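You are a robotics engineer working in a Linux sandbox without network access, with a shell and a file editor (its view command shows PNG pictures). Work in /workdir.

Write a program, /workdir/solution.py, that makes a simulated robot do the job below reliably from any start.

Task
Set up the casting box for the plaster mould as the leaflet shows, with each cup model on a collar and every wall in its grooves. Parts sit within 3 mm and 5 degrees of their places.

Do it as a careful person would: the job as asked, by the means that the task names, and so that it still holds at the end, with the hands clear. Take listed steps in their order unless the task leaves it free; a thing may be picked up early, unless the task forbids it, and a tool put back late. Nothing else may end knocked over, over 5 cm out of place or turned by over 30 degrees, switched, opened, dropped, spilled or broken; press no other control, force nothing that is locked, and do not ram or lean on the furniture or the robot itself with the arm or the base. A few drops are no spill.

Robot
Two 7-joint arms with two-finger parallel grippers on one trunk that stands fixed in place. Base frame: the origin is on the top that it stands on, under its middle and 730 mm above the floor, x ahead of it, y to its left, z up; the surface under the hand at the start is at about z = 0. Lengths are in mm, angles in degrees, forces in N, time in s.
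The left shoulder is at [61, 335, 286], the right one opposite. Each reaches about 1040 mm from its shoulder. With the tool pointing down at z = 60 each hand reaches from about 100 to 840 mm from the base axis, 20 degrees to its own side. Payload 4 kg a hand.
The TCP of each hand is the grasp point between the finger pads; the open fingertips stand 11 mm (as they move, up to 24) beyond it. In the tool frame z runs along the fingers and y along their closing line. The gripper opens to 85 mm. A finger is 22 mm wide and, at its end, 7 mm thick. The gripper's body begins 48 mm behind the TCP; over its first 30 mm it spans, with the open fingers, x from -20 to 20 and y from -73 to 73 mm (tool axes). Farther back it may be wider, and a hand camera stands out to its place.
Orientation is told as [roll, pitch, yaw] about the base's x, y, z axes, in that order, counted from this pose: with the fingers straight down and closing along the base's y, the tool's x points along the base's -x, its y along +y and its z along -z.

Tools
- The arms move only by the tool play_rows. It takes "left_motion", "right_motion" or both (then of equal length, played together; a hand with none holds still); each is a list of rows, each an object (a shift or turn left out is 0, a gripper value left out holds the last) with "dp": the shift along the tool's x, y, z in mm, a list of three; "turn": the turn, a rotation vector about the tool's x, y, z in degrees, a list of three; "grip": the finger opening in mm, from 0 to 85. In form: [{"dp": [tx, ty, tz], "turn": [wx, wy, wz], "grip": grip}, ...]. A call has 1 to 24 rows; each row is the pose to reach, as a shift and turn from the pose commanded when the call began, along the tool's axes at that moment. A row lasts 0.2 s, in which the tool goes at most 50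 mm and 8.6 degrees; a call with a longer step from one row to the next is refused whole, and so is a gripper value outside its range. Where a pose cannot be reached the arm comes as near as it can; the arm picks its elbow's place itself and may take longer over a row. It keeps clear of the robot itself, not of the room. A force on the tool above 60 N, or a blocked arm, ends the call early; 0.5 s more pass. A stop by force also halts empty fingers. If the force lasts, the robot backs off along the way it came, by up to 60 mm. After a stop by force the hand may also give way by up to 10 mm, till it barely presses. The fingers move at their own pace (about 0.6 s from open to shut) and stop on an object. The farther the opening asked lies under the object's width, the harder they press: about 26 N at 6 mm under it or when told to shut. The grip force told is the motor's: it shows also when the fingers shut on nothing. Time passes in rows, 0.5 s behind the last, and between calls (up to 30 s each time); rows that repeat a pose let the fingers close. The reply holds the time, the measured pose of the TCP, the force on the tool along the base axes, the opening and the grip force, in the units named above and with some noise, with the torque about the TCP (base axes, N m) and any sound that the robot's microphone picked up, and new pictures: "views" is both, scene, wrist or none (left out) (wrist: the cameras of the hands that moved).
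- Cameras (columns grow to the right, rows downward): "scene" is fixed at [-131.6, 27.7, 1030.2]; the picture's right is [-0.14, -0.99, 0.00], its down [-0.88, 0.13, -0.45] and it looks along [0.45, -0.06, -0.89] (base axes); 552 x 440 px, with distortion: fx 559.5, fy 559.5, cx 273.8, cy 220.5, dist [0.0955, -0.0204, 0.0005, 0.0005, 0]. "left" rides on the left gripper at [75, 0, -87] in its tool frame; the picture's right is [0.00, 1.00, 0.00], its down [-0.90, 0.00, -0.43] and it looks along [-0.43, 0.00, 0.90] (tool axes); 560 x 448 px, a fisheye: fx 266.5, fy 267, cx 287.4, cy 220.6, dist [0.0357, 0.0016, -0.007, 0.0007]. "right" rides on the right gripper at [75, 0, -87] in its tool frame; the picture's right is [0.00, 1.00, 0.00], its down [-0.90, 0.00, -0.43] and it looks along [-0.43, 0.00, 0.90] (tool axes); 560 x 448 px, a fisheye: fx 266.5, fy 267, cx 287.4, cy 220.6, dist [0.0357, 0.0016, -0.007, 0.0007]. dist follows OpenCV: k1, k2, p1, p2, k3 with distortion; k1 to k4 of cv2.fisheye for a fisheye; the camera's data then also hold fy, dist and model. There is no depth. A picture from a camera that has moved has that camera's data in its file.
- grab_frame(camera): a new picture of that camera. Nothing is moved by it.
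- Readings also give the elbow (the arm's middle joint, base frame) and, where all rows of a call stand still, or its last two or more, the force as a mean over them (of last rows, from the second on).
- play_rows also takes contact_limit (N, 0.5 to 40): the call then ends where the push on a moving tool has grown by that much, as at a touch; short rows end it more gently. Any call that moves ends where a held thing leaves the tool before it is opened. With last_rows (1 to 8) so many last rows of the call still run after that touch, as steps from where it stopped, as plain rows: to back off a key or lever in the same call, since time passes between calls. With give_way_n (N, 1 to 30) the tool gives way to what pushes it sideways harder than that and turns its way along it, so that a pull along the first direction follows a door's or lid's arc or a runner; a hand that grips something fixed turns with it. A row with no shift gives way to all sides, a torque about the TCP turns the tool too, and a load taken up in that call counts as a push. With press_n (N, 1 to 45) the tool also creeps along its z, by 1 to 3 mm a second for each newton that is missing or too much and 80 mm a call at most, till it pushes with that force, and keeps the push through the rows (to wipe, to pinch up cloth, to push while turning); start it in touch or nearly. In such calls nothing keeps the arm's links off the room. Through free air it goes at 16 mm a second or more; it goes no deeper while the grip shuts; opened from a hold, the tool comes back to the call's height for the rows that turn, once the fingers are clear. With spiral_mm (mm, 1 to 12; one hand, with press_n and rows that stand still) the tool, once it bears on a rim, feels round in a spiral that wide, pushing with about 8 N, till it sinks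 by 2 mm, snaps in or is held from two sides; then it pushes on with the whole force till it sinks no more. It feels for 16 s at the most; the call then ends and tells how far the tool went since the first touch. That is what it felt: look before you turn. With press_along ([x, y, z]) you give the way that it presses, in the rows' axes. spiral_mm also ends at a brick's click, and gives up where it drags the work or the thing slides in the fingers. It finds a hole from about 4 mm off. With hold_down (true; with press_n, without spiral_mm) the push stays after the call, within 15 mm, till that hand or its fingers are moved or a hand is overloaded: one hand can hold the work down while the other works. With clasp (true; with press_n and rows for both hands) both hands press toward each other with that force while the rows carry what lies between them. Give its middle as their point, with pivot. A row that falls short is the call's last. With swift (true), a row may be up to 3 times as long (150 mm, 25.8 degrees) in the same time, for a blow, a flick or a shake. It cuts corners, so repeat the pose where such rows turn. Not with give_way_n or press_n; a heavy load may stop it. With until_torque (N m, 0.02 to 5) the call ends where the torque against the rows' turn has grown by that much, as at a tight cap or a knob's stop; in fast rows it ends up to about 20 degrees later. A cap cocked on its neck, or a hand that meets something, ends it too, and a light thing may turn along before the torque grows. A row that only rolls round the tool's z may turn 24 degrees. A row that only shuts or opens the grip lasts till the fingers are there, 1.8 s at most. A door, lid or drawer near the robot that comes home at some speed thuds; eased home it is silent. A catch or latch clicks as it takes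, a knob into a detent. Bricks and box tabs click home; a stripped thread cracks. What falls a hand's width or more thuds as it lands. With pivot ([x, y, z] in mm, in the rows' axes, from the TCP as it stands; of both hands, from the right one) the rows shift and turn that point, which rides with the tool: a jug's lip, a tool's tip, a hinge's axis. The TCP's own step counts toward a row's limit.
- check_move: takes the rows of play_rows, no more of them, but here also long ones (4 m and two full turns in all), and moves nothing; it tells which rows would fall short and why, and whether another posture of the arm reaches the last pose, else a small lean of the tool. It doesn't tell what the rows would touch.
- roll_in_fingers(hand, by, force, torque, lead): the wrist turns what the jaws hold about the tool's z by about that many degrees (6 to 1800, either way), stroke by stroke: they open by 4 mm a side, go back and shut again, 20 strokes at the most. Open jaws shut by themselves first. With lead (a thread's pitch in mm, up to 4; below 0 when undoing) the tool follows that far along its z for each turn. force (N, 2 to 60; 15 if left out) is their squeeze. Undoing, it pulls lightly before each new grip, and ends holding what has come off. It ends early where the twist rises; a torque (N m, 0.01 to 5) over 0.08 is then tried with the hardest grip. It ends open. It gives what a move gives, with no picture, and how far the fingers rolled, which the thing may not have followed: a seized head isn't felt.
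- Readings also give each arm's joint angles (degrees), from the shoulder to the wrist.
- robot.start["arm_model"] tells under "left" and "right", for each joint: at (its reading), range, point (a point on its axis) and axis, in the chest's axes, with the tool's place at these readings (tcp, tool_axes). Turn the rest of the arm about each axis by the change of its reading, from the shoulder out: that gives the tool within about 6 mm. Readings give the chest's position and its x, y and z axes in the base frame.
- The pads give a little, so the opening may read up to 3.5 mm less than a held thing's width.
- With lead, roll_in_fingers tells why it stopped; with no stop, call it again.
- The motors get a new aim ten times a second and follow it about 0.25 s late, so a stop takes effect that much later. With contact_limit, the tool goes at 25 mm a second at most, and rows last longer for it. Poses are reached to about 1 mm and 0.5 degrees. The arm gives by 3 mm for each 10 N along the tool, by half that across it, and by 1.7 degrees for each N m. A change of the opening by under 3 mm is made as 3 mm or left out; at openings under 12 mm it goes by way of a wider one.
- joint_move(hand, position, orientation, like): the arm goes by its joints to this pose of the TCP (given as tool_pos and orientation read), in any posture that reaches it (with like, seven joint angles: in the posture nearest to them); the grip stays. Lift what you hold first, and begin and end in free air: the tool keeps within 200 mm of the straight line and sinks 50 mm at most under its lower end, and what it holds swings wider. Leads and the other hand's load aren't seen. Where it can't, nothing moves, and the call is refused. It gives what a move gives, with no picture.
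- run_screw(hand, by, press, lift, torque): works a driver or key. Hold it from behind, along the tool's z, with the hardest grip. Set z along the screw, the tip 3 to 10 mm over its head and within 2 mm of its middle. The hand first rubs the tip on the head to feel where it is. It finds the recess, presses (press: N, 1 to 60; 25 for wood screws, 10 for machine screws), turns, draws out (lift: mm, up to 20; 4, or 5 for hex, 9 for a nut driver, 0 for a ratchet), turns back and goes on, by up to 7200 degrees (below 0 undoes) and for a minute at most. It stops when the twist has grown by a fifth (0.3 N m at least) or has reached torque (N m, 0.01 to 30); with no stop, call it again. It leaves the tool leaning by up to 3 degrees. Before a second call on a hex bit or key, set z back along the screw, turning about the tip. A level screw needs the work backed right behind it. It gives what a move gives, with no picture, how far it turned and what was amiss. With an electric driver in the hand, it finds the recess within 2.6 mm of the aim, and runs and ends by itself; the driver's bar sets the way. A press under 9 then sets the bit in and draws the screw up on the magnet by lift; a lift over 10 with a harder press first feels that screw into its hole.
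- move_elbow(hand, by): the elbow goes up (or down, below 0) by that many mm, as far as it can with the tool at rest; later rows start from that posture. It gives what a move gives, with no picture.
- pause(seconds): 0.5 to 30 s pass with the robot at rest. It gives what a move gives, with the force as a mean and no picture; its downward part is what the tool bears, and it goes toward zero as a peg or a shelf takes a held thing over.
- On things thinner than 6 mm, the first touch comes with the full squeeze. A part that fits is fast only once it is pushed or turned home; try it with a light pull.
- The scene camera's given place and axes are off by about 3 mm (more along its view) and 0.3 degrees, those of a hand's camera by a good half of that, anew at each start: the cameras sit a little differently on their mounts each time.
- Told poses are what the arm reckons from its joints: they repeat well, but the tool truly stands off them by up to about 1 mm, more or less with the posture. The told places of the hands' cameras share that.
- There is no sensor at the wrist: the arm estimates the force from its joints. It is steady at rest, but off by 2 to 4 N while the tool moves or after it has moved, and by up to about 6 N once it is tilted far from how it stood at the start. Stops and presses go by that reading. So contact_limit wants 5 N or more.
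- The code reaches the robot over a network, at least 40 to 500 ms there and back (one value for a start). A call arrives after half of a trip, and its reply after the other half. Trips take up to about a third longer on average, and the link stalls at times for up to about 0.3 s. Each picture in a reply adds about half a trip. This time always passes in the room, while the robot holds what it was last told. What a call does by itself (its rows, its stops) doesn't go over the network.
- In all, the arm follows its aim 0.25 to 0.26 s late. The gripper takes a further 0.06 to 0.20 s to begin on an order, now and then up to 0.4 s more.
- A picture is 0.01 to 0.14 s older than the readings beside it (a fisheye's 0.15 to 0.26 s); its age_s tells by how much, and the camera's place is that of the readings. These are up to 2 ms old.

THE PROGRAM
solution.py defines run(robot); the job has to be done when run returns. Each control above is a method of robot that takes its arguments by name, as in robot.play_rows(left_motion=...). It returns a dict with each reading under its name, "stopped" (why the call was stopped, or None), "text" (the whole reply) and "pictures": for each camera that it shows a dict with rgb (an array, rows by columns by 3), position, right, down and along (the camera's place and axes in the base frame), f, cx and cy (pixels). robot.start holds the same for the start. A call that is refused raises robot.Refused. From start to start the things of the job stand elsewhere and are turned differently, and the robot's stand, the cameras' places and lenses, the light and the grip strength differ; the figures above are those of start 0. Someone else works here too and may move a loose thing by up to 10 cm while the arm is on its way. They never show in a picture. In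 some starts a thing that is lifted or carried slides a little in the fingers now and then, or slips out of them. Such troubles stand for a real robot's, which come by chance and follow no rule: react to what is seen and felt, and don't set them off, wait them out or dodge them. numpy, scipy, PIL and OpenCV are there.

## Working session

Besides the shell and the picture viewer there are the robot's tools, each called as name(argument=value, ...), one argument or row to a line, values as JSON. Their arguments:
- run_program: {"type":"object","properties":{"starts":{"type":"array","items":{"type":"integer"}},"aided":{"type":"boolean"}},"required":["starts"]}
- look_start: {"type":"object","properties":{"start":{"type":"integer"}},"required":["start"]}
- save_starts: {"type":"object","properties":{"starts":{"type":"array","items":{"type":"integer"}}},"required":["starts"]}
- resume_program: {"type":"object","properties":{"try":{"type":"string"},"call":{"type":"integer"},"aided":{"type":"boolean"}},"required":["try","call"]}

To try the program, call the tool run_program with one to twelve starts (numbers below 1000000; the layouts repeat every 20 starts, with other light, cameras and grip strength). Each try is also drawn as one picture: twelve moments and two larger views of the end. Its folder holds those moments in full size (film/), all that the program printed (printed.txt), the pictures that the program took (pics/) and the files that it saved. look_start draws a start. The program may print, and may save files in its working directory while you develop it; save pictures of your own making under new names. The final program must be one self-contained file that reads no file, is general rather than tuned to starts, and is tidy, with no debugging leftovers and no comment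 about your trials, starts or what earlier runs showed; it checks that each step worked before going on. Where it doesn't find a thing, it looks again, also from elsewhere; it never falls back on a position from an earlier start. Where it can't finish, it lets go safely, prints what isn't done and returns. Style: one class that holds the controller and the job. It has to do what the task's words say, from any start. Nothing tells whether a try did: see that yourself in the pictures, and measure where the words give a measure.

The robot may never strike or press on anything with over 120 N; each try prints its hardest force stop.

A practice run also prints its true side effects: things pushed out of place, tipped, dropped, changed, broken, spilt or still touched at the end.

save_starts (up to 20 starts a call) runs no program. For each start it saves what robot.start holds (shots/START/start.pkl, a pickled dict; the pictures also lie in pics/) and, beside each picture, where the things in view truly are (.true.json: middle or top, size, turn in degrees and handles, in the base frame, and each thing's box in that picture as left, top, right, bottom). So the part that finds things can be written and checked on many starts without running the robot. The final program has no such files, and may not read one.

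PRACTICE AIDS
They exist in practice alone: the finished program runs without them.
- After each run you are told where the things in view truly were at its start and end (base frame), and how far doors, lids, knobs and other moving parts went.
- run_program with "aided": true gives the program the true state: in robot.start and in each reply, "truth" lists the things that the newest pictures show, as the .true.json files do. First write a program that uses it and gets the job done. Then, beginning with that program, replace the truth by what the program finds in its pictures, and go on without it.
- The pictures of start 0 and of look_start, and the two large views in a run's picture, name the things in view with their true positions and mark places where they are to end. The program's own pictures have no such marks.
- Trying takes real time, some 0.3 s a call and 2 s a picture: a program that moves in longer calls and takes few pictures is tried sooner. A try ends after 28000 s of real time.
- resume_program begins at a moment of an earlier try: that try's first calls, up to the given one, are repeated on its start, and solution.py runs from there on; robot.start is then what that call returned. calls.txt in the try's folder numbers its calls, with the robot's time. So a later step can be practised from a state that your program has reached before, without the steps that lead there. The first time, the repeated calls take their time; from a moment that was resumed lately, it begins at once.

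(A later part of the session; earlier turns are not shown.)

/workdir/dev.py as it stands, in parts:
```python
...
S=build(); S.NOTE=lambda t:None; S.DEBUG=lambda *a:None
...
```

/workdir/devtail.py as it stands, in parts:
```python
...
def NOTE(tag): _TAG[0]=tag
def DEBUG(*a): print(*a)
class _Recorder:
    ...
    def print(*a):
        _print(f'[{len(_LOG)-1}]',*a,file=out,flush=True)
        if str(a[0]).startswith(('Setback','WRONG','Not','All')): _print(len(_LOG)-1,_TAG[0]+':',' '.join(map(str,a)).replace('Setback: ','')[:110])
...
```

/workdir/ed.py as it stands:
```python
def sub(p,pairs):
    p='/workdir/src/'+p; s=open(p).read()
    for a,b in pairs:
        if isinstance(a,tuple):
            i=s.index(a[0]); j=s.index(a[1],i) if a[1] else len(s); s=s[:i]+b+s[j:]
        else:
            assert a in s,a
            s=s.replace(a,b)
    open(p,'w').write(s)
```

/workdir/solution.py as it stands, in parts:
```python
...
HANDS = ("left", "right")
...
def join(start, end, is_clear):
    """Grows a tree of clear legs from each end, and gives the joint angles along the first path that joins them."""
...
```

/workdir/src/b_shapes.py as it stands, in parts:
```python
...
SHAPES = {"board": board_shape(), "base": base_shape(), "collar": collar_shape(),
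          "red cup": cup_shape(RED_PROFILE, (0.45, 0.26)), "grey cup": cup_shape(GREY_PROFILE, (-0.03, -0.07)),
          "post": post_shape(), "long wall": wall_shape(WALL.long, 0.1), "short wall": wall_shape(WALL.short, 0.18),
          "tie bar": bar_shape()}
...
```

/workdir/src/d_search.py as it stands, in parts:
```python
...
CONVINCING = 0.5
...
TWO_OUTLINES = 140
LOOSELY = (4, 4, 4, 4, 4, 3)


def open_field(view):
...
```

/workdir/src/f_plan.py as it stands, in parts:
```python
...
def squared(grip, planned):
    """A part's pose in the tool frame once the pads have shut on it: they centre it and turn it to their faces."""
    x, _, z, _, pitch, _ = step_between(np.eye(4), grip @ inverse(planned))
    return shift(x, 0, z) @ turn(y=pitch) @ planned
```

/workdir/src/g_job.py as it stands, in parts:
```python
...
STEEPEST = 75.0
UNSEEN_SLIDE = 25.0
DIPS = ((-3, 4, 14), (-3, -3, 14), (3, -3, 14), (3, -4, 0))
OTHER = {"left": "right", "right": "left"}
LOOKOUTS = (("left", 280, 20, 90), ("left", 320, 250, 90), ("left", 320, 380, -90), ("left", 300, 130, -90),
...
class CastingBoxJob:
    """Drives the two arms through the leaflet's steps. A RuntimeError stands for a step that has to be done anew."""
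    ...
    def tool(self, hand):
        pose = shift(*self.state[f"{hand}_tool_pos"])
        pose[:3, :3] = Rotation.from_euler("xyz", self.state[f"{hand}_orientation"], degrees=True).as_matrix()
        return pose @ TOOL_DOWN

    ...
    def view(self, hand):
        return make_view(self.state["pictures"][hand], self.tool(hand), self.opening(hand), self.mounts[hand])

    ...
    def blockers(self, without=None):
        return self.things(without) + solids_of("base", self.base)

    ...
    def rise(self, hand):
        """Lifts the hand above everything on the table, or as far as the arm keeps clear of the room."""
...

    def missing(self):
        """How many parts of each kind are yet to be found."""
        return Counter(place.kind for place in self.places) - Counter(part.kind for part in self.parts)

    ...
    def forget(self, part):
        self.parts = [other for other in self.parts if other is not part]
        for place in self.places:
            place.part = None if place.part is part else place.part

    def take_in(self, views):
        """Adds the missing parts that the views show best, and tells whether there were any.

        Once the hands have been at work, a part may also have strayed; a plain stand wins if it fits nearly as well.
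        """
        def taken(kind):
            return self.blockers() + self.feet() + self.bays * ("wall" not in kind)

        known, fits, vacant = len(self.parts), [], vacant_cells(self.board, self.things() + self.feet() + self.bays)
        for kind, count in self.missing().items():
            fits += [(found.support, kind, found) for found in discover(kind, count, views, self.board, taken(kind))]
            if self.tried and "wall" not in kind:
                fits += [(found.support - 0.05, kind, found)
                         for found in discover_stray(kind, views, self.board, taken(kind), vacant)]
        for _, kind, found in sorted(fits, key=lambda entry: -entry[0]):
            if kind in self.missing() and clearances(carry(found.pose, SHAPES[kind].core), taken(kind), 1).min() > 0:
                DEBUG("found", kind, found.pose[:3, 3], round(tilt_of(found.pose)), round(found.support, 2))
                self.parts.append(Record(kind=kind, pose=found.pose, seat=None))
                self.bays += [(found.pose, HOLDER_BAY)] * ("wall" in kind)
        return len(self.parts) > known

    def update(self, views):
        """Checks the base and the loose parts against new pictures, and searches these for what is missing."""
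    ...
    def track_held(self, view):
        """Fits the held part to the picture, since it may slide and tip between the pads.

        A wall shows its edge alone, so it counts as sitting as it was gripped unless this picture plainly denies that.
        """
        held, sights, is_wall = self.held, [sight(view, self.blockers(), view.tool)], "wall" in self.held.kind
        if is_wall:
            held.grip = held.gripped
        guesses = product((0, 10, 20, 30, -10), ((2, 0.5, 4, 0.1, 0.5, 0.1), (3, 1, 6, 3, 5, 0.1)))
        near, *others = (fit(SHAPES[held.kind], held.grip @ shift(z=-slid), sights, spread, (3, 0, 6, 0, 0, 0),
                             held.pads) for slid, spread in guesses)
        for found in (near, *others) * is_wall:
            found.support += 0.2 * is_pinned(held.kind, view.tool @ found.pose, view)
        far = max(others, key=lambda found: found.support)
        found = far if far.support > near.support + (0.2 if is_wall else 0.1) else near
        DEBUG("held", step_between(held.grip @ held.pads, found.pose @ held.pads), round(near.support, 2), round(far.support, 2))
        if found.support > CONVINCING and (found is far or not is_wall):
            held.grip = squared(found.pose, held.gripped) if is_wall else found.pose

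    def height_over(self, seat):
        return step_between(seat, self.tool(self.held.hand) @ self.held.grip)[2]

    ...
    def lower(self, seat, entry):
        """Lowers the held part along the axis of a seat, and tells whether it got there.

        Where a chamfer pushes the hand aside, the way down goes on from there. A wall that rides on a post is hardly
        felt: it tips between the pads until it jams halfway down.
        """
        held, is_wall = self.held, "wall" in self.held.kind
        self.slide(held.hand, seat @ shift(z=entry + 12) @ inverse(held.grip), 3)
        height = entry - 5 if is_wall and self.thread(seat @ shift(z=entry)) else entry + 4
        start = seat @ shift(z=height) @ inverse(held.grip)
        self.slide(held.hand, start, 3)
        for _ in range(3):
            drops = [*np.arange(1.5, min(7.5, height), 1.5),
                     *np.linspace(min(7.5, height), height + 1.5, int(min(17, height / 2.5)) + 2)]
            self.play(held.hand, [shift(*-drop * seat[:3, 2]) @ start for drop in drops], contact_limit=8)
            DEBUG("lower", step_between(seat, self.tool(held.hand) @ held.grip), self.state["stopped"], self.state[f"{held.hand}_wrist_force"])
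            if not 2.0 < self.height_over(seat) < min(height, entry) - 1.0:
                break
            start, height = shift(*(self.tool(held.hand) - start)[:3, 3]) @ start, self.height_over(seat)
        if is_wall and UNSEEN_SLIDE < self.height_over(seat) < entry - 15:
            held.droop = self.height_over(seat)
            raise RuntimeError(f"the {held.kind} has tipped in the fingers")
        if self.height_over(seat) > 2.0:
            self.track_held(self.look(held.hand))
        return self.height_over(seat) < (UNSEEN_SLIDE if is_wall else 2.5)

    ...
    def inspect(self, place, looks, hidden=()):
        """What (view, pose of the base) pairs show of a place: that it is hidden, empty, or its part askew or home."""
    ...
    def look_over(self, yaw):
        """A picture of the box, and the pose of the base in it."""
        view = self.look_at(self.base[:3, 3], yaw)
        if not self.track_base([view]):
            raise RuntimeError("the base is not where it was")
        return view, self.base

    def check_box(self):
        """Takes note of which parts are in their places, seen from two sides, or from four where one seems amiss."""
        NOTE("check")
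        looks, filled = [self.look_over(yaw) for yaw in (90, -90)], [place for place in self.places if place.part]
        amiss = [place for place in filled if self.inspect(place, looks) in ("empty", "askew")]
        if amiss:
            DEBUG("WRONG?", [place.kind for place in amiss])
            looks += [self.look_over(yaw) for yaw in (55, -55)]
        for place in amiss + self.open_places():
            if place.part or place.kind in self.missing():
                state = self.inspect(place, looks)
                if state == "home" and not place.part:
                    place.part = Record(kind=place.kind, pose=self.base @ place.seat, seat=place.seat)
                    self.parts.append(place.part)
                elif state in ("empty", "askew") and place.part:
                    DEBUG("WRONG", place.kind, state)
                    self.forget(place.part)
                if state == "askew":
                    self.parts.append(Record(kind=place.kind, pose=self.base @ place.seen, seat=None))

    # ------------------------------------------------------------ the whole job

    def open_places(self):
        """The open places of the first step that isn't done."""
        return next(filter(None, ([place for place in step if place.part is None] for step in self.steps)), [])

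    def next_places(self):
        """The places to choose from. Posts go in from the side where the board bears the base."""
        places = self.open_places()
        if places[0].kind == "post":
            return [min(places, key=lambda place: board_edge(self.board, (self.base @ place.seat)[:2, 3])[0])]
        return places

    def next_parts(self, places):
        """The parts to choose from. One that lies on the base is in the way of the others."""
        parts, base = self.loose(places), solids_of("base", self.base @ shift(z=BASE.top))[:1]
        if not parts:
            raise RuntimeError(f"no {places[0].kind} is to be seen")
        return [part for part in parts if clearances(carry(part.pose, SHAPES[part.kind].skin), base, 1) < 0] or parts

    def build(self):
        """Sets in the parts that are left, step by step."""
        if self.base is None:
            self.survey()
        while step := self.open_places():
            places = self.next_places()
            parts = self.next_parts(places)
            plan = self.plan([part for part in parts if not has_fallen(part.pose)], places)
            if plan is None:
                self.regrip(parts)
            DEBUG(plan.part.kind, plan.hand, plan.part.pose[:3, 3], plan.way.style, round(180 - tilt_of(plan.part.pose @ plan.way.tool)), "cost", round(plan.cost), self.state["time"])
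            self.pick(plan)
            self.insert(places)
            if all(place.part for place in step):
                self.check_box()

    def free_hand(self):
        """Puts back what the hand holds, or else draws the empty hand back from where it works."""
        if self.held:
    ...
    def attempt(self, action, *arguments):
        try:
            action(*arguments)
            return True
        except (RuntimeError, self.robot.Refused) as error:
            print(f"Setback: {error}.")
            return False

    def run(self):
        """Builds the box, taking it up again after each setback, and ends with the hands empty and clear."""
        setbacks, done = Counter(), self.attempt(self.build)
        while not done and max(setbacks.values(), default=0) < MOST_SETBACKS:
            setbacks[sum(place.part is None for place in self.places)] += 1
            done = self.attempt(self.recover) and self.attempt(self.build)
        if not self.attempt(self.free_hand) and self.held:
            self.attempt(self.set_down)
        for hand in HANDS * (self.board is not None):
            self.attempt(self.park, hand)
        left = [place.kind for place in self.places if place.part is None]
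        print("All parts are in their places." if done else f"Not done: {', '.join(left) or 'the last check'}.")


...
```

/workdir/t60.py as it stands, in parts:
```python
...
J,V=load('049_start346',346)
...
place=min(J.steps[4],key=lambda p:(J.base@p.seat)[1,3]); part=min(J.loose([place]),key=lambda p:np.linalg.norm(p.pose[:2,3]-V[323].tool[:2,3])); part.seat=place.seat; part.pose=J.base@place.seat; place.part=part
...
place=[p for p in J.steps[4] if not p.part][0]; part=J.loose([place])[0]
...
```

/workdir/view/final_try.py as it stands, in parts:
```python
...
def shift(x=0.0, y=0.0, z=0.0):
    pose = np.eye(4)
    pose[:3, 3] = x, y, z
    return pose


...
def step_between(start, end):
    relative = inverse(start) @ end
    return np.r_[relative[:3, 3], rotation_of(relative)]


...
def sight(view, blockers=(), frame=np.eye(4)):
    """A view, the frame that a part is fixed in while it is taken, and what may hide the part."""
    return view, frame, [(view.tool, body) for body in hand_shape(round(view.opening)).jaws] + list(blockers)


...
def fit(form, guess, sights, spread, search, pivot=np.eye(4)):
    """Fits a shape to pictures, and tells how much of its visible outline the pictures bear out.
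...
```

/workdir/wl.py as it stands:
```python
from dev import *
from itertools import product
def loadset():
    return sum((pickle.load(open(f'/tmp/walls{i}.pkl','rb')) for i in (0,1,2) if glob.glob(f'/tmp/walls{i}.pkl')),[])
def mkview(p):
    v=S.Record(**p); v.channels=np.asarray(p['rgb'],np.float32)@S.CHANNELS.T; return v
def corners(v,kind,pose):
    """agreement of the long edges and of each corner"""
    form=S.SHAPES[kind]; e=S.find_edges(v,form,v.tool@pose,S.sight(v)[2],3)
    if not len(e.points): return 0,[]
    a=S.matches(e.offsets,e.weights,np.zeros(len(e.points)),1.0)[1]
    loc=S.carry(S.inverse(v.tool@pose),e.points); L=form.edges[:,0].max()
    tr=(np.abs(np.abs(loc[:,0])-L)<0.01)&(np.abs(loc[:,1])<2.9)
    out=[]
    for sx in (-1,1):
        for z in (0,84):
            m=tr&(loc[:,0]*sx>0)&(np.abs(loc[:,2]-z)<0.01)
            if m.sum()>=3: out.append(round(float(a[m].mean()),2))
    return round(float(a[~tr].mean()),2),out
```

```bash
cd /workdir && cp src_bak_049/d_search.py src_bak_049/g_job.py src/ && python - <<'E'
from ed import sub
sub('g_job.py',[(('''        held, sights, is_wall = self.held, [sight(view, self.blockers(), view.tool)]''','''    def height_over'''),'''        held, sights, is_wall = self.held, [sight(view, self.blockers(), view.tool)], "wall" in self.held.kind
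        if is_wall:
            held.grip = held.gripped
        guesses = product((0, 10, 20, 30, -10), ((2, 0.5, 4, 0.1, 0.5, 0.1), (3, 1, 6, 3, 5, 0.1)))
        fits = [fit(SHAPES[held.kind], held.grip @ shift(z=-slid), sights, spread, (3, 0, 6, 0, 0, 0), held.pads)
                for slid, spread in guesses]
        near = fit(SHAPES[held.kind], held.grip, sights, TIGHTLY, np.zeros(6), held.pads) if is_wall else fits[0]
        far = max(fits, key=lambda found: found.support)
        found = far if far.support > near.support + PLAINLY_BETTER.get(held.kind, 0.1) else near
        DEBUG("held", step_between(held.grip @ held.pads, found.pose @ held.pads), round(near.support, 2), round(far.support, 2))
        if found.support > CONVINCING and (found is far or not is_wall):
            held.grip = squared(found.pose, held.gripped) if is_wall else found.pose

'''),('''UNSEEN_SLIDE = 25.0
''','''UNSEEN_SLIDE = 25.0
PLAINLY_BETTER = {"long wall": 0.25, "short wall": 0.15}
'''),('< entry - 15:','< entry - 9:')])
sub('d_search.py',[('''LOOSELY = (4, 4, 4, 4, 4, 3)
''','''LOOSELY = (4, 4, 4, 4, 4, 3)
TIGHTLY = (0.7, 0.5, 0.7, 0.1, 0.4, 0.1)
''')])
E
cat > t64.py <<'E'
from wl import *
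W=loadset()
J=S.CastingBoxJob.__new__(S.CastingBoxJob); J.blockers=lambda:[]
f=lambda s:'x%.1f z%.1f t%.1f'%(s[0],s[2],s[4])
L=[]
S.DEBUG=lambda *a:L.append(a)
for i,w in enumerate(W):
    if i%2!=int(sys.argv[1]): continue
    v=mkview(w['pic']); g,pads=w['g'],w['pads']
    J.held=S.Record(kind=w['kind'],grip=g,gripped=g,pads=pads); J.track_held(v); r=S.step_between(g@pads,J.held.grip@pads)
    d=L[-1][3]-L[-1][2]
    if d>S.PLAINLY_BETTER[w['kind']]-0.06: print(i,w['d'],w['n'],'first'*(w['n']==w['first']),w['tag'][:7],w['style'][:2],f(r),L[-1][2:],round(d,2),flush=True)
E
time (OMP_NUM_THREADS=1 python t64.py 0 >o1.txt & OMP_NUM_THREADS=1 python t64.py 1 > o2.txt; wait); cat o1.txt o2.txt | sort -n | sed 's/np.float64//g'
```

```text
0 023_start35 224 first carry l (0, 0) x0.0 z0.0 t0.0 ((0.62), (0.82)) 0.2
6 023_start35 271 first carry s (-15, 0) x0.0 z0.0 t0.0 ((0.56), (0.67)) 0.11
9 023_start35 281  lower s (-15, 0) x0.0 z0.0 t0.0 ((0.14), (0.36)) 0.22
10 023_start35 295 first carry s (-35, -15) x2.8 z-18.4 t0.6 ((0.28), (0.74)) 0.46
11 023_start35 300  carry s (-35, -15) x3.0 z-18.6 t0.5 ((0.44), (0.72)) 0.28
12 023_start35 301  hover s (-35, -15) x3.3 z-18.8 t0.4 ((0.45), (0.73)) 0.28
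14 023_start35 307  hover s (-35, -15) x1.9 z-32.6 t-0.7 ((0.32), (0.52)) 0.2
16 023_start35 313  hover s (-35, -15) x0.0 z0.0 t0.0 ((0.35), (0.48)) 0.13
18 023_start35 319  hover s (-35, -15) x0.0 z0.0 t0.0 ((0.36), (0.46)) 0.1
19 023_start35 323  lower s (-35, -15) x0.0 z0.0 t0.0 ((0.35), (0.45)) 0.1
20 023_start35 325  hover s (-35, -15) x0.0 z0.0 t0.0 ((0.34), (0.47)) 0.13
34 023_start44 287  hover s (-25, 0) x0.0 z0.0 t0.0 ((0.61), (0.73)) 0.12
53 024_start35 271 first carry s (-15, 0) x0.0 z0.0 t0.0 ((0.53), (0.65)) 0.12
104 026_start62 284 first carry s (-25, -15) x0.0 z0.0 t0.0 ((0.59), (0.72)) 0.13
110 026_start64 248 first carry l (0, 0) x0.0 z0.0 t0.0 ((0.61), (0.8)) 0.19
171 031_start126 226 first carry l (0, 0) x0.0 z0.0 t0.0 ((0.62), (0.85)) 0.23
180 031_start126 281  hover s (15, 0) x0.0 z0.0 t0.0 ((0.59), (0.68)) 0.09
196 031_start154 221 first carry l (0, 0) x0.0 z0.0 t0.0 ((0.59), (0.79)) 0.2
206 031_start154 289  carry s (-15, 0) x0.0 z0.0 t0.0 ((0.63), (0.73)) 0.1
267 047_start337 301  carry s (-15, 0) x0.4 z-4.0 t-0.6 ((0.49), (0.7)) 0.21
268 047_start337 302  hover s (-15, 0) x1.0 z-3.6 t0.3 ((0.53), (0.69)) 0.16
269 047_start337 311  lower s (-15, 0) x0.0 z0.0 t0.0 ((0.23), (0.46)) 0.23
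279 023_start41 308 first carry s (15, 0) x-1.7 z-17.5 t1.2 ((0.59), (0.76)) 0.17
280 023_start41 312  carry s (15, 0) x0.0 z0.0 t0.0 ((0.49), (0.59)) 0.1
327 024_start59 273  lower s (0, 0) x1.7 z-4.9 t-1.1 ((0.39), (0.54)) 0.15
334 026_start61 241 first carry l (0, 0) x0.0 z0.0 t0.0 ((0.63), (0.84)) 0.21
382 027_start2 314 first carry l (0, -30) x-6.1 z1.7 t0.0 ((0.38), (0.78)) 0.4
383 027_start2 317  carry l (0, -30) x-5.9 z0.2 t0.0 ((0.43), (0.81)) 0.38
384 027_start2 318  hover l (0, -30) x-5.9 z0.1 t-0.0 ((0.42), (0.8)) 0.38
388 027_start2 355  lower s (0, 0) x5.6 z-26.5 t-0.7 ((0.34), (0.52)) 0.18
392 027_start2 432  lower s (0, 0) x0.0 z0.0 t0.0 ((0.34), (0.46)) 0.12
393 029_start14 266 first carry l (0, 0) x0.0 z0.0 t0.0 ((0.59), (0.78)) 0.19
474 033_start256 275 first carry s (0, 0) x1.7 z-1.8 t4.6 ((0.39), (0.63)) 0.24
475 033_start256 278  carry s (0, 0) x4.0 z-3.4 t0.1 ((0.41), (0.71)) 0.3
476 033_start256 279  hover s (0, 0) x3.3 z-4.6 t1.6 ((0.49), (0.71)) 0.22
477 033_start256 284  lower s (0, 0) x0.0 z0.0 t0.0 ((0.38), (0.5)) 0.12
479 033_start256 300  carry s (-15, 0) x1.2 z-3.9 t0.4 ((0.5), (0.72)) 0.22
480 033_start256 301  hover s (-15, 0) x0.0 z0.0 t0.0 ((0.52), (0.63)) 0.11
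481 033_start256 306  lower s (-15, 0) x0.0 z0.0 t0.0 ((0.25), (0.44)) 0.19
497 047_start333 239 first carry l (0, 0) x0.0 z0.0 t0.0 ((0.56), (0.8)) 0.24
506 049_start346 360 first x short (-35, 15) x0.7 z-1.2 t-1.7 ((0.49), (0.66)) 0.17
507 049_start346 364  x short (-35, 15) x0.5 z-3.4 t-5.1 ((0.38), (0.64)) 0.26
508 049_start346 365  x short (-35, 15) x0.6 z-3.3 t-5.1 ((0.36), (0.62)) 0.26
509 049_start346 375  x short (-35, 15) x0.0 z0.0 t0.0 ((0.31), (0.43)) 0.12
510 049_start346 378  x short (-35, 15) x0.0 z0.0 t0.0 ((0.22), (0.42)) 0.2
511 045_start333 289 first x long  (0, 0) x0.0 z0.0 t0.0 ((0.58), (0.8)) 0.22
real	1m34.061s
user	2m50.672s
sys	0m1.569s
```

```bash
cd /workdir && python - <<'E'
from ed import sub
sub('g_job.py',[('''        if self.height_over(seat) > 2.0:
            self.track_held''','''        if self.height_over(seat) > 2.0 and not is_wall:
            self.track_held''')])
E
cat > wrap.py <<'E'
from dev import *
import base64,zlib
def wrap(J,first):
    d={k:v for k,v in J.__dict__.items() if k in ('arms','mounts','steps','places','board','base','held','parts','bays','tried','snags','parked','active')}
    blob=base64.b64encode(zlib.compress(pickle.dumps(d))).decode()
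    tail=f'''
_BLOB="{blob}"
def _init(self,robot):
    import base64,zlib
    self.__dict__.update(_pickle.loads(zlib.decompress(base64.b64decode(_BLOB))))
    self.robot=robot; self.state=robot.start; self.detours=cycle((-45,45,0))
    self.aims={{hand:self.tool(hand) for hand in HANDS}}
    {first}
CastingBoxJob.__init__=_init
'''
    src=''.join(open(f).read() for f in sorted(glob.glob('/workdir/src/*.py')))+open('/workdir/devtail.py').read()+tail
    open('/workdir/solution.py','w').write(src); print(len(blob))
E
cat > mkr346.py <<'E'
exec(open('t60.py').read().split('for n in (360,364')[0])
from wrap import wrap
J.held.origin=part.pose; J.tried=[('left',V[356].tool)]; J.parked={'right'}; J.active='left'
if sys.argv[1]=='a': wrap(J,'self.attempt(self.insert,self.open_places()) or self.attempt(self.recover)')
else:
    J.held=None; J.parts.append(S.Record(kind='short wall',pose=J.base@place.seat,seat=None))
    wrap(J,'self.rise("left")')
E
python mkr346.py a | tail -1; cat devtail.py; cat lg.py
```

```text
5008


import pickle as _pickle, time as _time, traceback as _tb
_LOG=[]; _TAG=['']
def NOTE(tag): _TAG[0]=tag
def DEBUG(*a): print(*a)
class _Recorder:
    def __init__(s,robot):
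        s._r=robot; s.start=robot.start; s.Refused=robot.Refused; _LOG.append(dict(robot.start,tag='start',call=('start',{})))
    def __getattr__(s,name):
        def call(**kw):
            try: r=getattr(s._r,name)(**kw)
            except s.Refused as e:
                _LOG.append(dict(pictures={},refused=str(e),tag=_TAG[0],call=(name,kw))); raise
            _LOG.append(dict(r,tag=_TAG[0],call=(name,kw))); return r
        return call
_run=run
def run(robot):
    np.set_printoptions(precision=2,suppress=True,linewidth=200)
    t,c=_time.time(),_time.process_time()
    global print
    out=open('log.txt','w'); import builtins; _print=builtins.print
    def print(*a):
        _print(f'[{len(_LOG)-1}]',*a,file=out,flush=True)
        if str(a[0]).startswith(('Setback','WRONG','Not','All')): _print(len(_LOG)-1,_TAG[0]+':',' '.join(map(str,a)).replace('Setback: ','')[:110])
    try: _run(_Recorder(robot))
    except Exception as e: _tb.print_exc(file=out); _print('FAILED',len(_LOG)-1,_TAG[0],repr(e)[:200])
    finally:
        out.close(); _pickle.dump(_LOG,open('log.pkl','wb'))
        _print('real',round(_time.time()-t),'cpu',round(_time.process_time()-c),'calls',len(_LOG),'pics',sum(len(l.get('pictures',{})) for l in _LOG))
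from dev import *
d,a,b=sys.argv[1],int(sys.argv[2]),int(sys.argv[3])
L=pickle.load(open(f'runs/{d}/log.pkl','rb'))
for n in range(a,b+1):
    l=L[n]; name,kw=l['call']; h=kw.get('hand') or ('left' if 'left_motion' in kw else 'right')
    if h+'_tool_pos' in l:
        print(n,l['tag'],name,h[0],np.array(l[h+'_tool_pos']),np.array(l[h+'_orientation']).round(),'F',np.array(l[h+'_wrist_force']),'J',np.array(l[h+'_joint angles']).round(),l['stopped'], np.round(kw['position']) if 'position' in kw else '')
    else: print(n,name,l.get('text',l.get('refused'))[:200])
```

resume_program(
  try="049_start346",
  call=319,
)

```text
start 346: the program ran to its end; ended at 979 s after 63 calls; force stops 0; side effects: none; picture: runs/051_start346/film.png
truly, at the start (base frame, mm): casting base middle [217.0, 59.0, 36.0], turned -79.0 degrees; model collar middle [394.0, -306.0, 19.0], turned 62.0 degrees; cup model middle [127.0, -247.0, 26.0], turned 90.0 degrees; model collar middle [218.0, -336.0, 19.0], turned 177.0 degrees; cup model middle [300.0, -305.0, 32.0], turned -90.0 degrees; corner post middle [300.0, -130.0, 68.0], turned -98.0 degrees; corner post middle [300.0, -215.0, 68.0], turned -93.0 degrees; corner post middle [385.0, -130.0, 68.0], turned 2.0 degrees; corner post middle [385.0, -215.0, 68.0], turned 7.0 degrees; long wall middle [385.0, 355.0, 66.0], turned -90.0 degrees; long wall middle [325.0, 355.0, 66.0], turned -90.0 degrees; short wall middle [265.0, 355.0, 66.0], turned -90.0 degrees; short wall middle [205.0, 355.0, 66.0], turned -90.0 degrees; tie bar middle [375.0, 155.0, 19.0], turned -72.0 degrees; tie bar middle [415.0, -5.0, 19.0], turned -88.0 degrees; mould board middle [310.0, 65.0, 6.0], turned -90.0 degrees
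truly, at the end (base frame, mm): casting base middle [217.0, 59.0, 36.0], turned -79.0 degrees; model collar middle [209.0, 99.0, 39.0], turned -107.0 degrees; cup model middle [209.0, 99.0, 72.0], turned -4.0 degrees; model collar middle [225.0, 19.0, 39.0], turned -97.0 degrees; cup model middle [225.0, 19.0, 66.0], turned -3.0 degrees; corner post middle [295.0, -25.0, 77.0], turned 101.0 degrees; corner post middle [257.0, 167.0, 77.0], turned -168.0 degrees; corner post middle [139.0, 143.0, 77.0], turned -79.0 degrees; corner post middle [178.0, -48.0, 77.0], turned 11.0 degrees; long wall middle [158.0, 47.0, 74.0], turned -79.0 degrees; long wall middle [276.0, 71.0, 74.0], turned -79.0 degrees; short wall middle [236.0, -36.0, 74.0], turned -168.0 degrees; short wall middle [197.0, 155.0, 74.0], turned -168.0 degrees; tie bar middle [236.0, -38.0, 124.0], turned -169.0 degrees; tie bar middle [198.0, 157.0, 124.0], turned 12.0 degrees; blue t-shirt middle [278.0, -526.0, 32.0], its own corners (two of the hem, then the upper outer ends) [[199.0, -530.0, 1.0], [271.0, -522.0, 1.0], [327.0, -624.0, 1.0], [223.0, -449.0, 1.0]], the middle of its top edge [362.0, -548.0, 5.0], 20% lying open
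63 check: All parts are in their places.
real 111 cpu 13 calls 64 pics 20
```

```bash
cd /workdir && head -30 runs/051_start346/log.txt; python mkr346.py b | tail -1
```

```text
[1] held [ 0.49 -0.02 -3.34  0.04 -5.1  -0.03] 0.38 0.63
[5] held [ 0.94  0.   -3.89 -0.02 -4.94 -0.03] 0.38 0.59
[6] held [ 0.23  0.02 -3.77 -0.08 -5.94 -0.  ] 0.4 0.62
[6] base [-0.76 -0.24 -0.76 -0.2  -0.01  0.02] 0.72 900
[6] seat post [-0.49  0.68 -0.22 -0.    0.41  0.26] 0.73 44
[6] seat post [-0.47 -0.16  0.09  0.    0.08 -0.01] 0.79 112
[13] lower [-0.83 -0.15 -0.5  -0.07  0.18 -0.01] None [2.8, 1.4, 3.3]
[16] base [ 0.33 -0.52  0.47 -0.32 -0.18 -0.04] 0.7 1021
[16] seat short wall [ 0.   -0.23  0.92  0.01 -0.04  0.24] 0.75 57
[16] tie bar left [375.14 155.49  11.3 ] (0, 0, 0) 0 cost 18 867.4
[21] part [ 0.11 -0.72 -0.14 -0.   -0.    0.06] 0.89 185
[21] part [-0.03 -0.06 -0.16 -0.03 -0.   -0.02] 0.91 408
[23] part [ 0.07  0.37 -0.17 -0.    0.04 -0.01] 0.86 173
[23] part [-0.01 -0.2  -0.04 -0.04  0.01 -0.03] 0.87 581
[24] grip [-0.08  0.   -0.34  0.    0.25  0.  ] 16.0
[27] held [ 0.1  -0.06 -0.03  0.    0.15  0.03] 0.82 0.82
[30] held [-0.04 -0.03 -0.05  0.    0.02 -0.05] 0.84 0.85
[31] held [ 0.03 -0.01  0.07 -0.    0.05 -0.02] 0.87 0.87
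[31] base [ 0.17  1.22  0.65  0.59  0.1  -0.08] 0.78 949
[31] seat post [-0.54 -0.51 -0.03  0.06  0.17  0.25] 0.97 32
[31] seat post [0. 0. 0. 0. 0. 0.] 0.0 0
[34] lower [ 0.2  -0.13 -1.37 -0.32 -0.06  0.06] None [2.4, 0.7, 2.4]
[37] base [ 0.03  0.07 -0.34  0.09  0.04 -0.04] 0.76 1403
[37] seat tie bar [ 0.66  0.21 -1.13 -0.01  0.11  0.02] 0.86 122
[37] tie bar left [415.29  -5.1   11.56] (0, 0, 0) 0 cost 29 905.1
[41] part [ 0.86 -0.77 -0.16 -0.    0.    0.15] 0.9 187
[41] part [ 0.07 -0.03 -0.2  -0.02  0.01 -0.01] 0.91 410
[43] part [-0.12 -0.01 -0.2  -0.01  0.04 -0.02] 0.88 173
[43] part [ 0.07 -0.   -0.05 -0.03  0.    0.01] 0.9 583
[44] grip [-0.19  0.   -0.28  0.    0.23  0.  ] 16.0
4740
```

resume_program(
  try="049_start346",
  call=347,
)

```text
start 346: the program ran to its end; ended at 1062 s after 74 calls; force stops 0; side effects: none; picture: runs/052_start346/film.png
truly, at the start (base frame, mm): casting base middle [217.0, 59.0, 36.0], turned -79.0 degrees; model collar middle [394.0, -306.0, 19.0], turned 62.0 degrees; cup model middle [127.0, -247.0, 26.0], turned 90.0 degrees; model collar middle [218.0, -336.0, 19.0], turned 177.0 degrees; cup model middle [300.0, -305.0, 32.0], turned -90.0 degrees; corner post middle [300.0, -130.0, 68.0], turned -98.0 degrees; corner post middle [300.0, -215.0, 68.0], turned -93.0 degrees; corner post middle [385.0, -130.0, 68.0], turned 2.0 degrees; corner post middle [385.0, -215.0, 68.0], turned 7.0 degrees; long wall middle [385.0, 355.0, 66.0], turned -90.0 degrees; long wall middle [325.0, 355.0, 66.0], turned -90.0 degrees; short wall middle [265.0, 355.0, 66.0], turned -90.0 degrees; short wall middle [205.0, 355.0, 66.0], turned -90.0 degrees; tie bar middle [375.0, 155.0, 19.0], turned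 -72.0 degrees; tie bar middle [415.0, -5.0, 19.0], turned -88.0 degrees; mould board middle [310.0, 65.0, 6.0], turned -90.0 degrees
truly, at the end (base frame, mm): casting base middle [217.0, 59.0, 36.0], turned -79.0 degrees; model collar middle [209.0, 99.0, 39.0], turned -107.0 degrees; cup model middle [209.0, 99.0, 72.0], turned -4.0 degrees; model collar middle [225.0, 19.0, 39.0], turned -97.0 degrees; cup model middle [225.0, 19.0, 66.0], turned -3.0 degrees; corner post middle [295.0, -25.0, 77.0], turned 101.0 degrees; corner post middle [256.0, 167.0, 77.0], turned -168.0 degrees; corner post middle [139.0, 144.0, 77.0], turned -78.0 degrees; corner post middle [178.0, -48.0, 77.0], turned 11.0 degrees; long wall middle [158.0, 47.0, 74.0], turned -79.0 degrees; long wall middle [276.0, 72.0, 74.0], turned -79.0 degrees; short wall middle [236.0, -36.0, 74.0], turned -169.0 degrees; short wall middle [198.0, 155.0, 74.0], turned -168.0 degrees; tie bar middle [236.0, -38.0, 124.0], turned -169.0 degrees; tie bar middle [197.0, 157.0, 124.0], turned 11.0 degrees; blue t-shirt middle [278.0, -526.0, 32.0], its own corners (two of the hem, then the upper outer ends) [[199.0, -530.0, 1.0], [271.0, -522.0, 1.0], [327.0, -624.0, 1.0], [223.0, -449.0, 1.0]], the middle of its top edge [362.0, -548.0, 5.0], 20% lying open
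74 check: All parts are in their places.
real 147 cpu 20 calls 75 pics 25
```

```bash
cd /workdir && python - <<'E'
from ed import sub
sub('g_job.py',[(('''    def check_box(self):''','''    # ------------------------------------------------------------ the whole job'''),'''    def unseat(self, part, pose):
        self.forget(part)
        self.parts.append(Record(kind=part.kind, pose=pose, seat=None))

    def check_box(self):
        """Takes note of which parts are in their places, seen from two sides, or from four where one seems amiss.

        Posts that lean in a closed box are held apart by a short wall, so one of these is to be set in anew.
        """
        NOTE("check")
        looks, filled = [self.look_over(yaw) for yaw in (90, -90)], [place for place in self.places if place.part]
        amiss = [place for place in filled if self.inspect(place, looks) in ("empty", "askew")]
        if amiss:
            DEBUG("WRONG?", [place.kind for place in amiss])
            looks += [self.look_over(yaw) for yaw in (55, -55)]
        for place in self.open_places() + amiss:
            if place.part or place.kind in self.missing():
                state = self.inspect(place, looks)
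                if state == "home" and not place.part:
                    place.part = Record(kind=place.kind, pose=self.base @ place.seat, seat=place.seat)
                    self.parts.append(place.part)
                elif state in ("empty", "askew") and place.part:
                    DEBUG("WRONG", place.kind, state)
                    if place.kind == "post" and self.seated("short wall") and not self.seated("tie bar"):
                        wall = self.seated("short wall")[0]
                        return self.unseat(wall, wall.pose)
                    self.forget(place.part)
                if state == "askew":
                    self.parts.append(Record(kind=place.kind, pose=self.base @ place.seen, seat=None))

'''),
('''    def missing(self):''','''    def seated(self, kind):
        return [part for part in self.parts if part.seat is not None and part.kind == kind]

    def missing(self):'''),
('''            places = self.next_places()
            parts = self.next_parts(places)
''','''            before, places = len(self.left()), self.next_places()
            parts = self.next_parts(places)
'''),
('''            if all(place.part for place in step):
                self.check_box()
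''','''            if all(place.part for place in step):
                self.check_box()
            if len(self.left()) >= before:
                raise RuntimeError("a part doesn't sit right")
'''),
('''    def open_places(self):''','''    def left(self):
        """The kinds of the parts that are not in their places."""
        return [place.kind for place in self.places if place.part is None]

    def open_places(self):'''),
('''setbacks[sum(place.part is None for place in self.places)] += 1''','''setbacks[len(self.left())] += 1'''),
('''        left = [place.kind for place in self.places if place.part is None]
        print("All parts are in their places." if done else f"Not done: {', '.join(left) or 'the last check'}.")''',
'''        left = ", ".join(self.left()) or "the last check"
        print("All parts are in their places." if done else f"Not done: {left}.")'''),
])
sub('g_job.py',[('''    def unseat(self, part, pose):
        self.forget(part)
        self.parts.append(Record(kind=part.kind, pose=pose, seat=None))

''',''),('''                        wall = self.seated("short wall")[0]
                        return self.unseat(wall, wall.pose)
''','''                        return self.unseat(self.seated("short wall")[0])
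'''),('''    def take_in(self, views):''','''    def unseat(self, part):
        self.forget(part)
        self.parts.append(Record(kind=part.kind, pose=part.pose, seat=None))

    def take_in(self, views):''')])
s=open('src/g_job.py').read().replace('self.left()','self.undone()').replace('def left(self)','def undone(self)')
open('src/g_job.py','w').write(s)
E
cat >> mkr346.py <<'E'
if sys.argv[1]=='c':
    J.parts.pop(); J.parts.append(S.Record(kind='short wall',pose=V[388].tool@g,seat=None))
    wrap(J,'self.attempt(self.recover)')
E
python mkr346.py c | tail -1
```

```text
4828
```

resume_program(
  try="049_start346",
  call=347,
)

```text
start 346: the program ran to its end; ended at 1194 s after 101 calls; force stops 0; side effects: none; picture: runs/053_start346/film.png
truly, at the start (base frame, mm): casting base middle [217.0, 59.0, 36.0], turned -79.0 degrees; model collar middle [394.0, -306.0, 19.0], turned 62.0 degrees; cup model middle [127.0, -247.0, 26.0], turned 90.0 degrees; model collar middle [218.0, -336.0, 19.0], turned 177.0 degrees; cup model middle [300.0, -305.0, 32.0], turned -90.0 degrees; corner post middle [300.0, -130.0, 68.0], turned -98.0 degrees; corner post middle [300.0, -215.0, 68.0], turned -93.0 degrees; corner post middle [385.0, -130.0, 68.0], turned 2.0 degrees; corner post middle [385.0, -215.0, 68.0], turned 7.0 degrees; long wall middle [385.0, 355.0, 66.0], turned -90.0 degrees; long wall middle [325.0, 355.0, 66.0], turned -90.0 degrees; short wall middle [265.0, 355.0, 66.0], turned -90.0 degrees; short wall middle [205.0, 355.0, 66.0], turned -90.0 degrees; tie bar middle [375.0, 155.0, 19.0], turned -72.0 degrees; tie bar middle [415.0, -5.0, 19.0], turned -88.0 degrees; mould board middle [310.0, 65.0, 6.0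], turned -90.0 degrees
truly, at the end (base frame, mm): casting base middle [217.0, 59.0, 36.0], turned -79.0 degrees; model collar middle [209.0, 99.0, 39.0], turned -107.0 degrees; cup model middle [209.0, 99.0, 72.0], turned -4.0 degrees; model collar middle [225.0, 19.0, 39.0], turned -97.0 degrees; cup model middle [225.0, 19.0, 66.0], turned -3.0 degrees; corner post middle [295.0, -25.0, 77.0], turned 101.0 degrees; corner post middle [256.0, 167.0, 77.0], turned -169.0 degrees; corner post middle [139.0, 143.0, 77.0], turned -79.0 degrees; corner post middle [177.0, -49.0, 77.0], turned 11.0 degrees; long wall middle [158.0, 47.0, 74.0], turned -79.0 degrees; long wall middle [275.0, 71.0, 74.0], turned -78.0 degrees; short wall middle [235.0, -37.0, 74.0], turned 12.0 degrees; short wall middle [197.0, 155.0, 74.0], turned -168.0 degrees; tie bar middle [236.0, -38.0, 124.0], turned -169.0 degrees; tie bar middle [197.0, 157.0, 124.0], turned -168.0 degrees; blue t-shirt middle [278.0, -526.0, 32.0], its own corners (two of the hem, then the upper outer ends) [[199.0, -530.0, 1.0], [271.0, -522.0, 1.0], [327.0, -624.0, 1.0], [223.0, -449.0, 1.0]], the middle of its top edge [362.0, -548.0, 5.0], 20% lying open
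8 check: WRONG? ['post', 'post', 'long wall']
12 check: WRONG post empty
69 grip tie bar: the tie bar has slipped out of the fingers.
101 check: All parts are in their places.
real 212 cpu 49 calls 102 pics 36
```

```bash
cd /workdir && cat runs/053_start346/log.txt | cut -c1-150 | sed -n 1,95p; python lg.py 053_start346 58 76
```

```text
[4] base [-0.57  0.44 -0.02 -0.05 -0.03 -0.07] 0.59 1496
[4] gone short wall [207.31 157.88  54.7 ] 0.12 221
[6] base [0.26 0.44 0.16 0.15 0.05 0.24] 0.55 1213
[8] base [ 0.05 -0.66 -0.45 -0.16  0.1  -0.28] 0.53 1168
[8] seat collar [-0.08 -0.26 -0.47  0.04  0.15  0.  ] 0.8 100
[8] seat collar [-0.18  0.19 -0.35 -0.04 -0.07  0.  ] 0.73 100
[8] seat red cup [ 0.02 -0.25  0.14  0.14  0.08 -0.  ] 0.76 183
[8] seat grey cup [-0.05  0.14  0.3   0.24 -0.   -0.  ] 0.76 146
[8] seat post [-0.09  0.45 -0.15 -0.07  0.13  0.01] 0.64 157
[8] seat post [-0.15  0.03 -0.26  0.04  0.17 -0.09] 0.8 174
[8] seat post [-0.47  1.16  0.3   0.59  0.45 -4.45] 0.37 312
[8] seat post [-0.89  0.89  0.59  0.23  0.38  4.68] 0.35 316
[8] seat long wall [ 0.    0.23  0.87 -0.12  0.12 -0.23] 0.76 178
[8] seat long wall [-0.   -2.22  0.06  0.21  0.07  0.18] 0.2 220
[8] seat short wall [-0.   -0.19 -0.1  -0.17  0.14 -0.1 ] 0.75 118
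[8] WRONG? ['post', 'post', 'long wall']
[10] base [ 0.18  0.66  0.29  0.29 -0.32  0.07] 0.58 1072
[12] base [-0.21 -0.59 -0.26 -0.12  0.13  0.23] 0.51 955
[12] seat short wall [-0.01  1.01 -0.25  0.15  0.36  0.55] 0.71 175
[12] seat post [-0.33  0.02  0.42  0.03  0.33 -5.03] 0.33 557
[12] WRONG post empty
[12] short wall left [237.42 -35.8   31.49] (0, 0, 180) 0 cost 32 947.1
[16] part [-0.   -0.11  0.03 -0.01  0.   -0.37] 0.63 58
[16] part [-0.   -0.01  0.04 -0.02  0.   -0.05] 0.6 116
[18] part [-0.    0.02  0.08 -0.04  0.    0.13] 0.68 56
[18] part [ 0.   -0.08  0.12 -0.05  0.   -0.01] 0.62 172
[19] grip [ 0.3  -0.   -0.03 -0.   -0.11  0.  ] 6.0
[22] held [-0.74 -0.03 -0.21  0.01 -0.21  0.01] 0.68 0.69
[25] held [-0.26 -0.11  0.27 -0.    0.6  -0.06] 0.67 0.71
[26] held [-0.1  -0.09  0.28 -0.    0.41 -0.05] 0.66 0.7
[26] base [-0.38  0.08  0.69 -0.03  0.25 -0.12] 0.79 1179
[26] seat post [-0.16 -0.26  0.53 -0.05  0.11  0.42] 0.95 148
[26] seat post [-0.08  0.01 -0.   -0.02 -0.16  0.02] 0.84 12
[33] lower [ 0.84  0.92  0.1   0.19 -0.4   0.04] None [2.4, 0.4, 5.9]
[36] base [ 0.59 -0.06 -0.17  0.03  0.   -0.2 ] 0.77 1291
[36] seat short wall [ 0.   -0.18  0.24  0.02  0.04  0.02] 0.76 58
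[38] base [-0.27 -0.05  0.27 -0.32 -0.14  0.18] 0.8 1195
[40] base [-0.05 -0.17 -0.71 -0.09 -0.13 -0.03] 0.76 1215
[40] seat collar [-0.01 -0.14 -0.37  0.11  0.11  0.  ] 0.78 101
[40] seat collar [-0.28  0.28  0.09 -0.    0.   -0.  ] 0.77 101
[40] seat red cup [ 0.3  -0.22  0.31  0.35  0.03 -0.  ] 0.77 184
[40] seat grey cup [-0.24  0.19  0.53  0.23  0.18 -0.  ] 0.77 146
[40] seat post [ 0.23  0.3  -0.03 -0.11  0.19 -0.16] 0.68 141
[40] seat post [-0.88 -0.08 -0.97 -0.    0.2  -0.25] 0.83 157
[40] seat post [-0.53 -0.13 -0.41 -0.02  0.26 -0.1 ] 0.78 309
[40] seat post [ 0.07 -0.5  -0.4  -0.26 -0.14 -0.27] 0.81 295
[40] seat long wall [ 0.    0.46  1.12 -0.08  0.07 -0.43] 0.76 176
[40] seat long wall [-0.   -0.06  0.33  0.04 -0.06  0.16] 0.8 220
[40] seat short wall [ 0.   -0.28 -0.05 -0.12 -0.14  0.13] 0.77 116
[40] seat short wall [-0.    0.38 -0.1   0.11 -0.02  0.46] 0.7 95
[40] tie bar left [375.58 156.01  10.91] (0, 0, 0) 0 cost 18 1023.8
[44] part [-0.16 -0.19  0.01 -0.01 -0.01  0.11] 0.91 184
[44] part [ 0.01  0.11 -0.04 -0.   -0.01 -0.03] 0.91 408
[46] part [-0.11  0.32 -0.   -0.01  0.03 -0.11] 0.86 169
[46] part [ 0.04 -0.21  0.08 -0.06  0.02  0.01] 0.87 613
[47] grip [-0.4   0.    0.63  0.    0.02  0.  ] 16.0
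[50] held [ 0.12 -0.06 -0.4  -0.    0.13  0.06] 0.81 0.82
[53] held [-0.01 -0.    0.09 -0.    0.11 -0.03] 0.84 0.86
[54] held [ 0.01 -0.01 -0.07 -0.    0.02 -0.02] 0.85 0.87
[54] base [ 0.12  0.26  0.63  0.47 -0.18 -0.19] 0.76 939
[54] seat post [-0.52 -0.91  0.04  0.11  0.12  0.08] 0.93 18
[54] seat post [0. 0. 0. 0. 0. 0.] 0.0 0
[57] lower [-0.24 -0.35 -1.86  0.05  0.15  0.28] None [2.3, -1.0, 1.4]
[60] base [-0.02  0.22 -0.39  0.07  0.27 -0.03] 0.75 1386
[60] seat tie bar [ 0.46 -0.05 -0.98 -0.02  0.06  0.14] 0.84 122
[60] tie bar left [415.61  -3.81  11.23] (0, 0, 0) 0 cost 29 1066.3
[64] part [-0.29 -0.53  0.04 -0.   -0.01  0.11] 0.91 183
[64] part [ 0.03  0.08 -0.08 -0.01 -0.    0.02] 0.92 406
[66] part [-0.01  0.08 -0.08 -0.01  0.04 -0.05] 0.87 172
[66] part [ 0.01 -0.04  0.   -0.02  0.02  0.02] 0.9 578
[67] grip [ 0.19  0.   -0.32  0.   -0.11  0.  ] 16.0
[69] Setback: the tie bar has slipped out of the fingers.
[75] base [-0.28 -0.41  0.07 -0.41  0.12  0.26] 0.73 1957
[75] stray tie bar [(array([414.,  -4.,  17.]), 5, np.float64(0.81), 439), (array([414.,  -4.,  17.]), 5, np.float64(0.81), 439)]
[75] found tie bar [414.18  -3.7   10.53] 5 0.81
[75] tie bar left [414.18  -3.7   10.53] (0, 0, 180) 1 cost 48 1100.6
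[79] part [-0.01  0.36  0.27  2.39  0.3  -0.08] 0.93 221
[79] part [ 0.07  0.22  0.06  0.35 -0.11  0.01] 0.89 444
[81] part [-0.24 -0.06  0.29  0.04 -0.56  0.  ] 0.89 213
[81] part [ 0.14  0.03  0.05  0.03  0.02 -0.01] 0.88 659
[82] grip [ 0.15  0.65  0.28  6.   -0.49 -0.03] 16.4
[85] held [ 0.14 -0.34 -0.11  0.   -0.21 -0.03] 0.85 0.85
[88] held [-0.05  0.04 -0.16 -0.   -0.23  0.02] 0.85 0.86
[89] held [ 0.03  0.02 -0.   -0.   -0.04 -0.  ] 0.86 0.86
[89] base [-0.55  0.62 -0.43  0.1   0.38 -0.12] 0.75 1004
[89] seat post [0. 0. 0. 0. 0. 0.] 0.0 0
[89] seat post [-0.13 -0.9  -0.03  0.08 -0.15 -0.47] 0.88 38
[92] lower [ 0.19  0.37 -0.98 -0.11 -0.06  0.26] None [1.5, -0.4, 2.4]
[95] base [ 0.32 -0.01 -0.38  0.06 -0.48  0.07] 0.74 1462
[95] seat tie bar [ 0.42 -0.22 -0.49  0.01  0.17  0.3 ] 0.9 123
[97] base [ 0.6  -0.31  0.63 -0.2  -0.15  0.08] 0.75 1198
[99] base [-0.18 -0.3  -0.64 -0.06  0.09 -0.08] 0.73 1229
[99] seat collar [-0.08 -0.13  0.02  0.12  0.1   0.  ] 0.8 102
[99] seat collar [-0.35  0.29  0.44  0.1   0.02 -0.  ] 0.76 103
[99] seat red cup [ 0.17 -0.23  0.63  0.37  0.06 -0.  ] 0.76 187
58 release tie bar play_rows l [236.2 -37.6 143.3] [-0. -0. 12.] F [ 1.7 -0.9  1.9] J [ 61.  25.  -4. 108.   3.  46. 101.] None 
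59 release tie bar play_rows l [235.4 -36.7 203.7] [-0. -0. 12.] F [ 0.9 -0.3  1.3] J [ 62.  20.  -3. 103.   2.  57. 102.] None 
60 release tie bar play_rows l [235.5 -36.7 203.7] [-0. -0. 11.] F [ 1.2 -0.5  2.1] J [ 62.  20.  -4. 103.   2.  57. 103.] None 
61 approach tie bar joint_move l [415.8  -3.8 175.5] [ 0. -0. 92.] F [1.  1.1 1.7] J [42. 31. -1. 89.  0. 60. 44.] None [415.  -4. 175.]
62 check_move every row is in reach
63 approach tie bar play_rows l [415.6  -3.9 175.7] [ 0. -0. 92.] F [1.2 1.1 1.5] J [42. 31. -1. 89.  1. 60. 44.] None 
64 approach tie bar play_rows l [415.2  -3.9  97.8] [-0.  0. 92.] F [2.1 0.3 2.1] J [42. 38. -1. 95.  1. 47. 44.] None 
65 approach tie bar play_rows l [415.7  -4.2  92.5] [-0.  0. 92.] F [1.6 0.3 2.7] J [42. 38. -1. 95.  1. 47. 44.] None 
66 approach tie bar play_rows l [416.1  -4.2  38.3] [-0.  0. 92.] F [2.3 0.7 1.4] J [42. 44. -2. 97.  2. 39. 44.] None 
67 grip tie bar play_rows l [416.1  -4.1  38.4] [-0.  0. 92.] F [1.9 0.7 1. ] J [42. 44. -2. 97.  2. 39. 44.] None 
68 grip tie bar play_rows l [415.4  -3.7  63.5] [-0.  0. 92.] F [1.8 0.3 0.6] J [42. 41. -2. 97.  2. 42. 44.] None 
69 grip tie bar play_rows l [416.   -3.9 171.7] [-0.  0. 92.] F [1.5 0.8 1. ] J [41. 31. -3. 90.  2. 58. 44.] stopped in row 4 (left hand): the held thing left the tool; the commanded pose is now the measured one 
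70 search play_rows l [415.8  -4.1 176.7] [-0.  0. 92.] F [ 0.9  0.8 -0.5] J [41. 31. -3. 90.  2. 59. 44.] None 
71 search play_rows l [415.8  -4.  176.5] [-0.  0. 92.] F [ 1.   0.8 -0.5] J [41. 31. -3. 90.  2. 59. 44.] None 
72 search joint_move l [329.4  -3.9 180.6] [-0.  0. 90.] F [1.8 0.7 1.4] J [ 50.  24.  -2. 101.   1.  55.  38.] None [330.  -4. 180.]
73 search play_rows l [329.8  -3.9 180.2] [ 0.  0. 90.] F [1.9 0.9 1.2] J [ 49.  24.  -2. 101.   1.  55.  38.] None 
74 search joint_move l [330.8  -3.9 180. ] [ -0.  -0. -90.] F [0.7 0.5 1. ] J [  52.   24.    2.  101.   -1.   55. -140.] None [330.  -4. 180.]
75 search play_rows l [330.7  -3.9 179.9] [ -0.  -0. -90.] F [0.9 0.5 1.1] J [  52.   24.    2.  101.   -1.   55. -140.] None 
76 approach tie bar joint_move l [414.6  -4.  175.9] [ -0.   0. -92.] F [1.7 0.3 2.9] J [  45.   31.    3.   89.   -2.   60. -130.] None [414.  -4. 176.]
```

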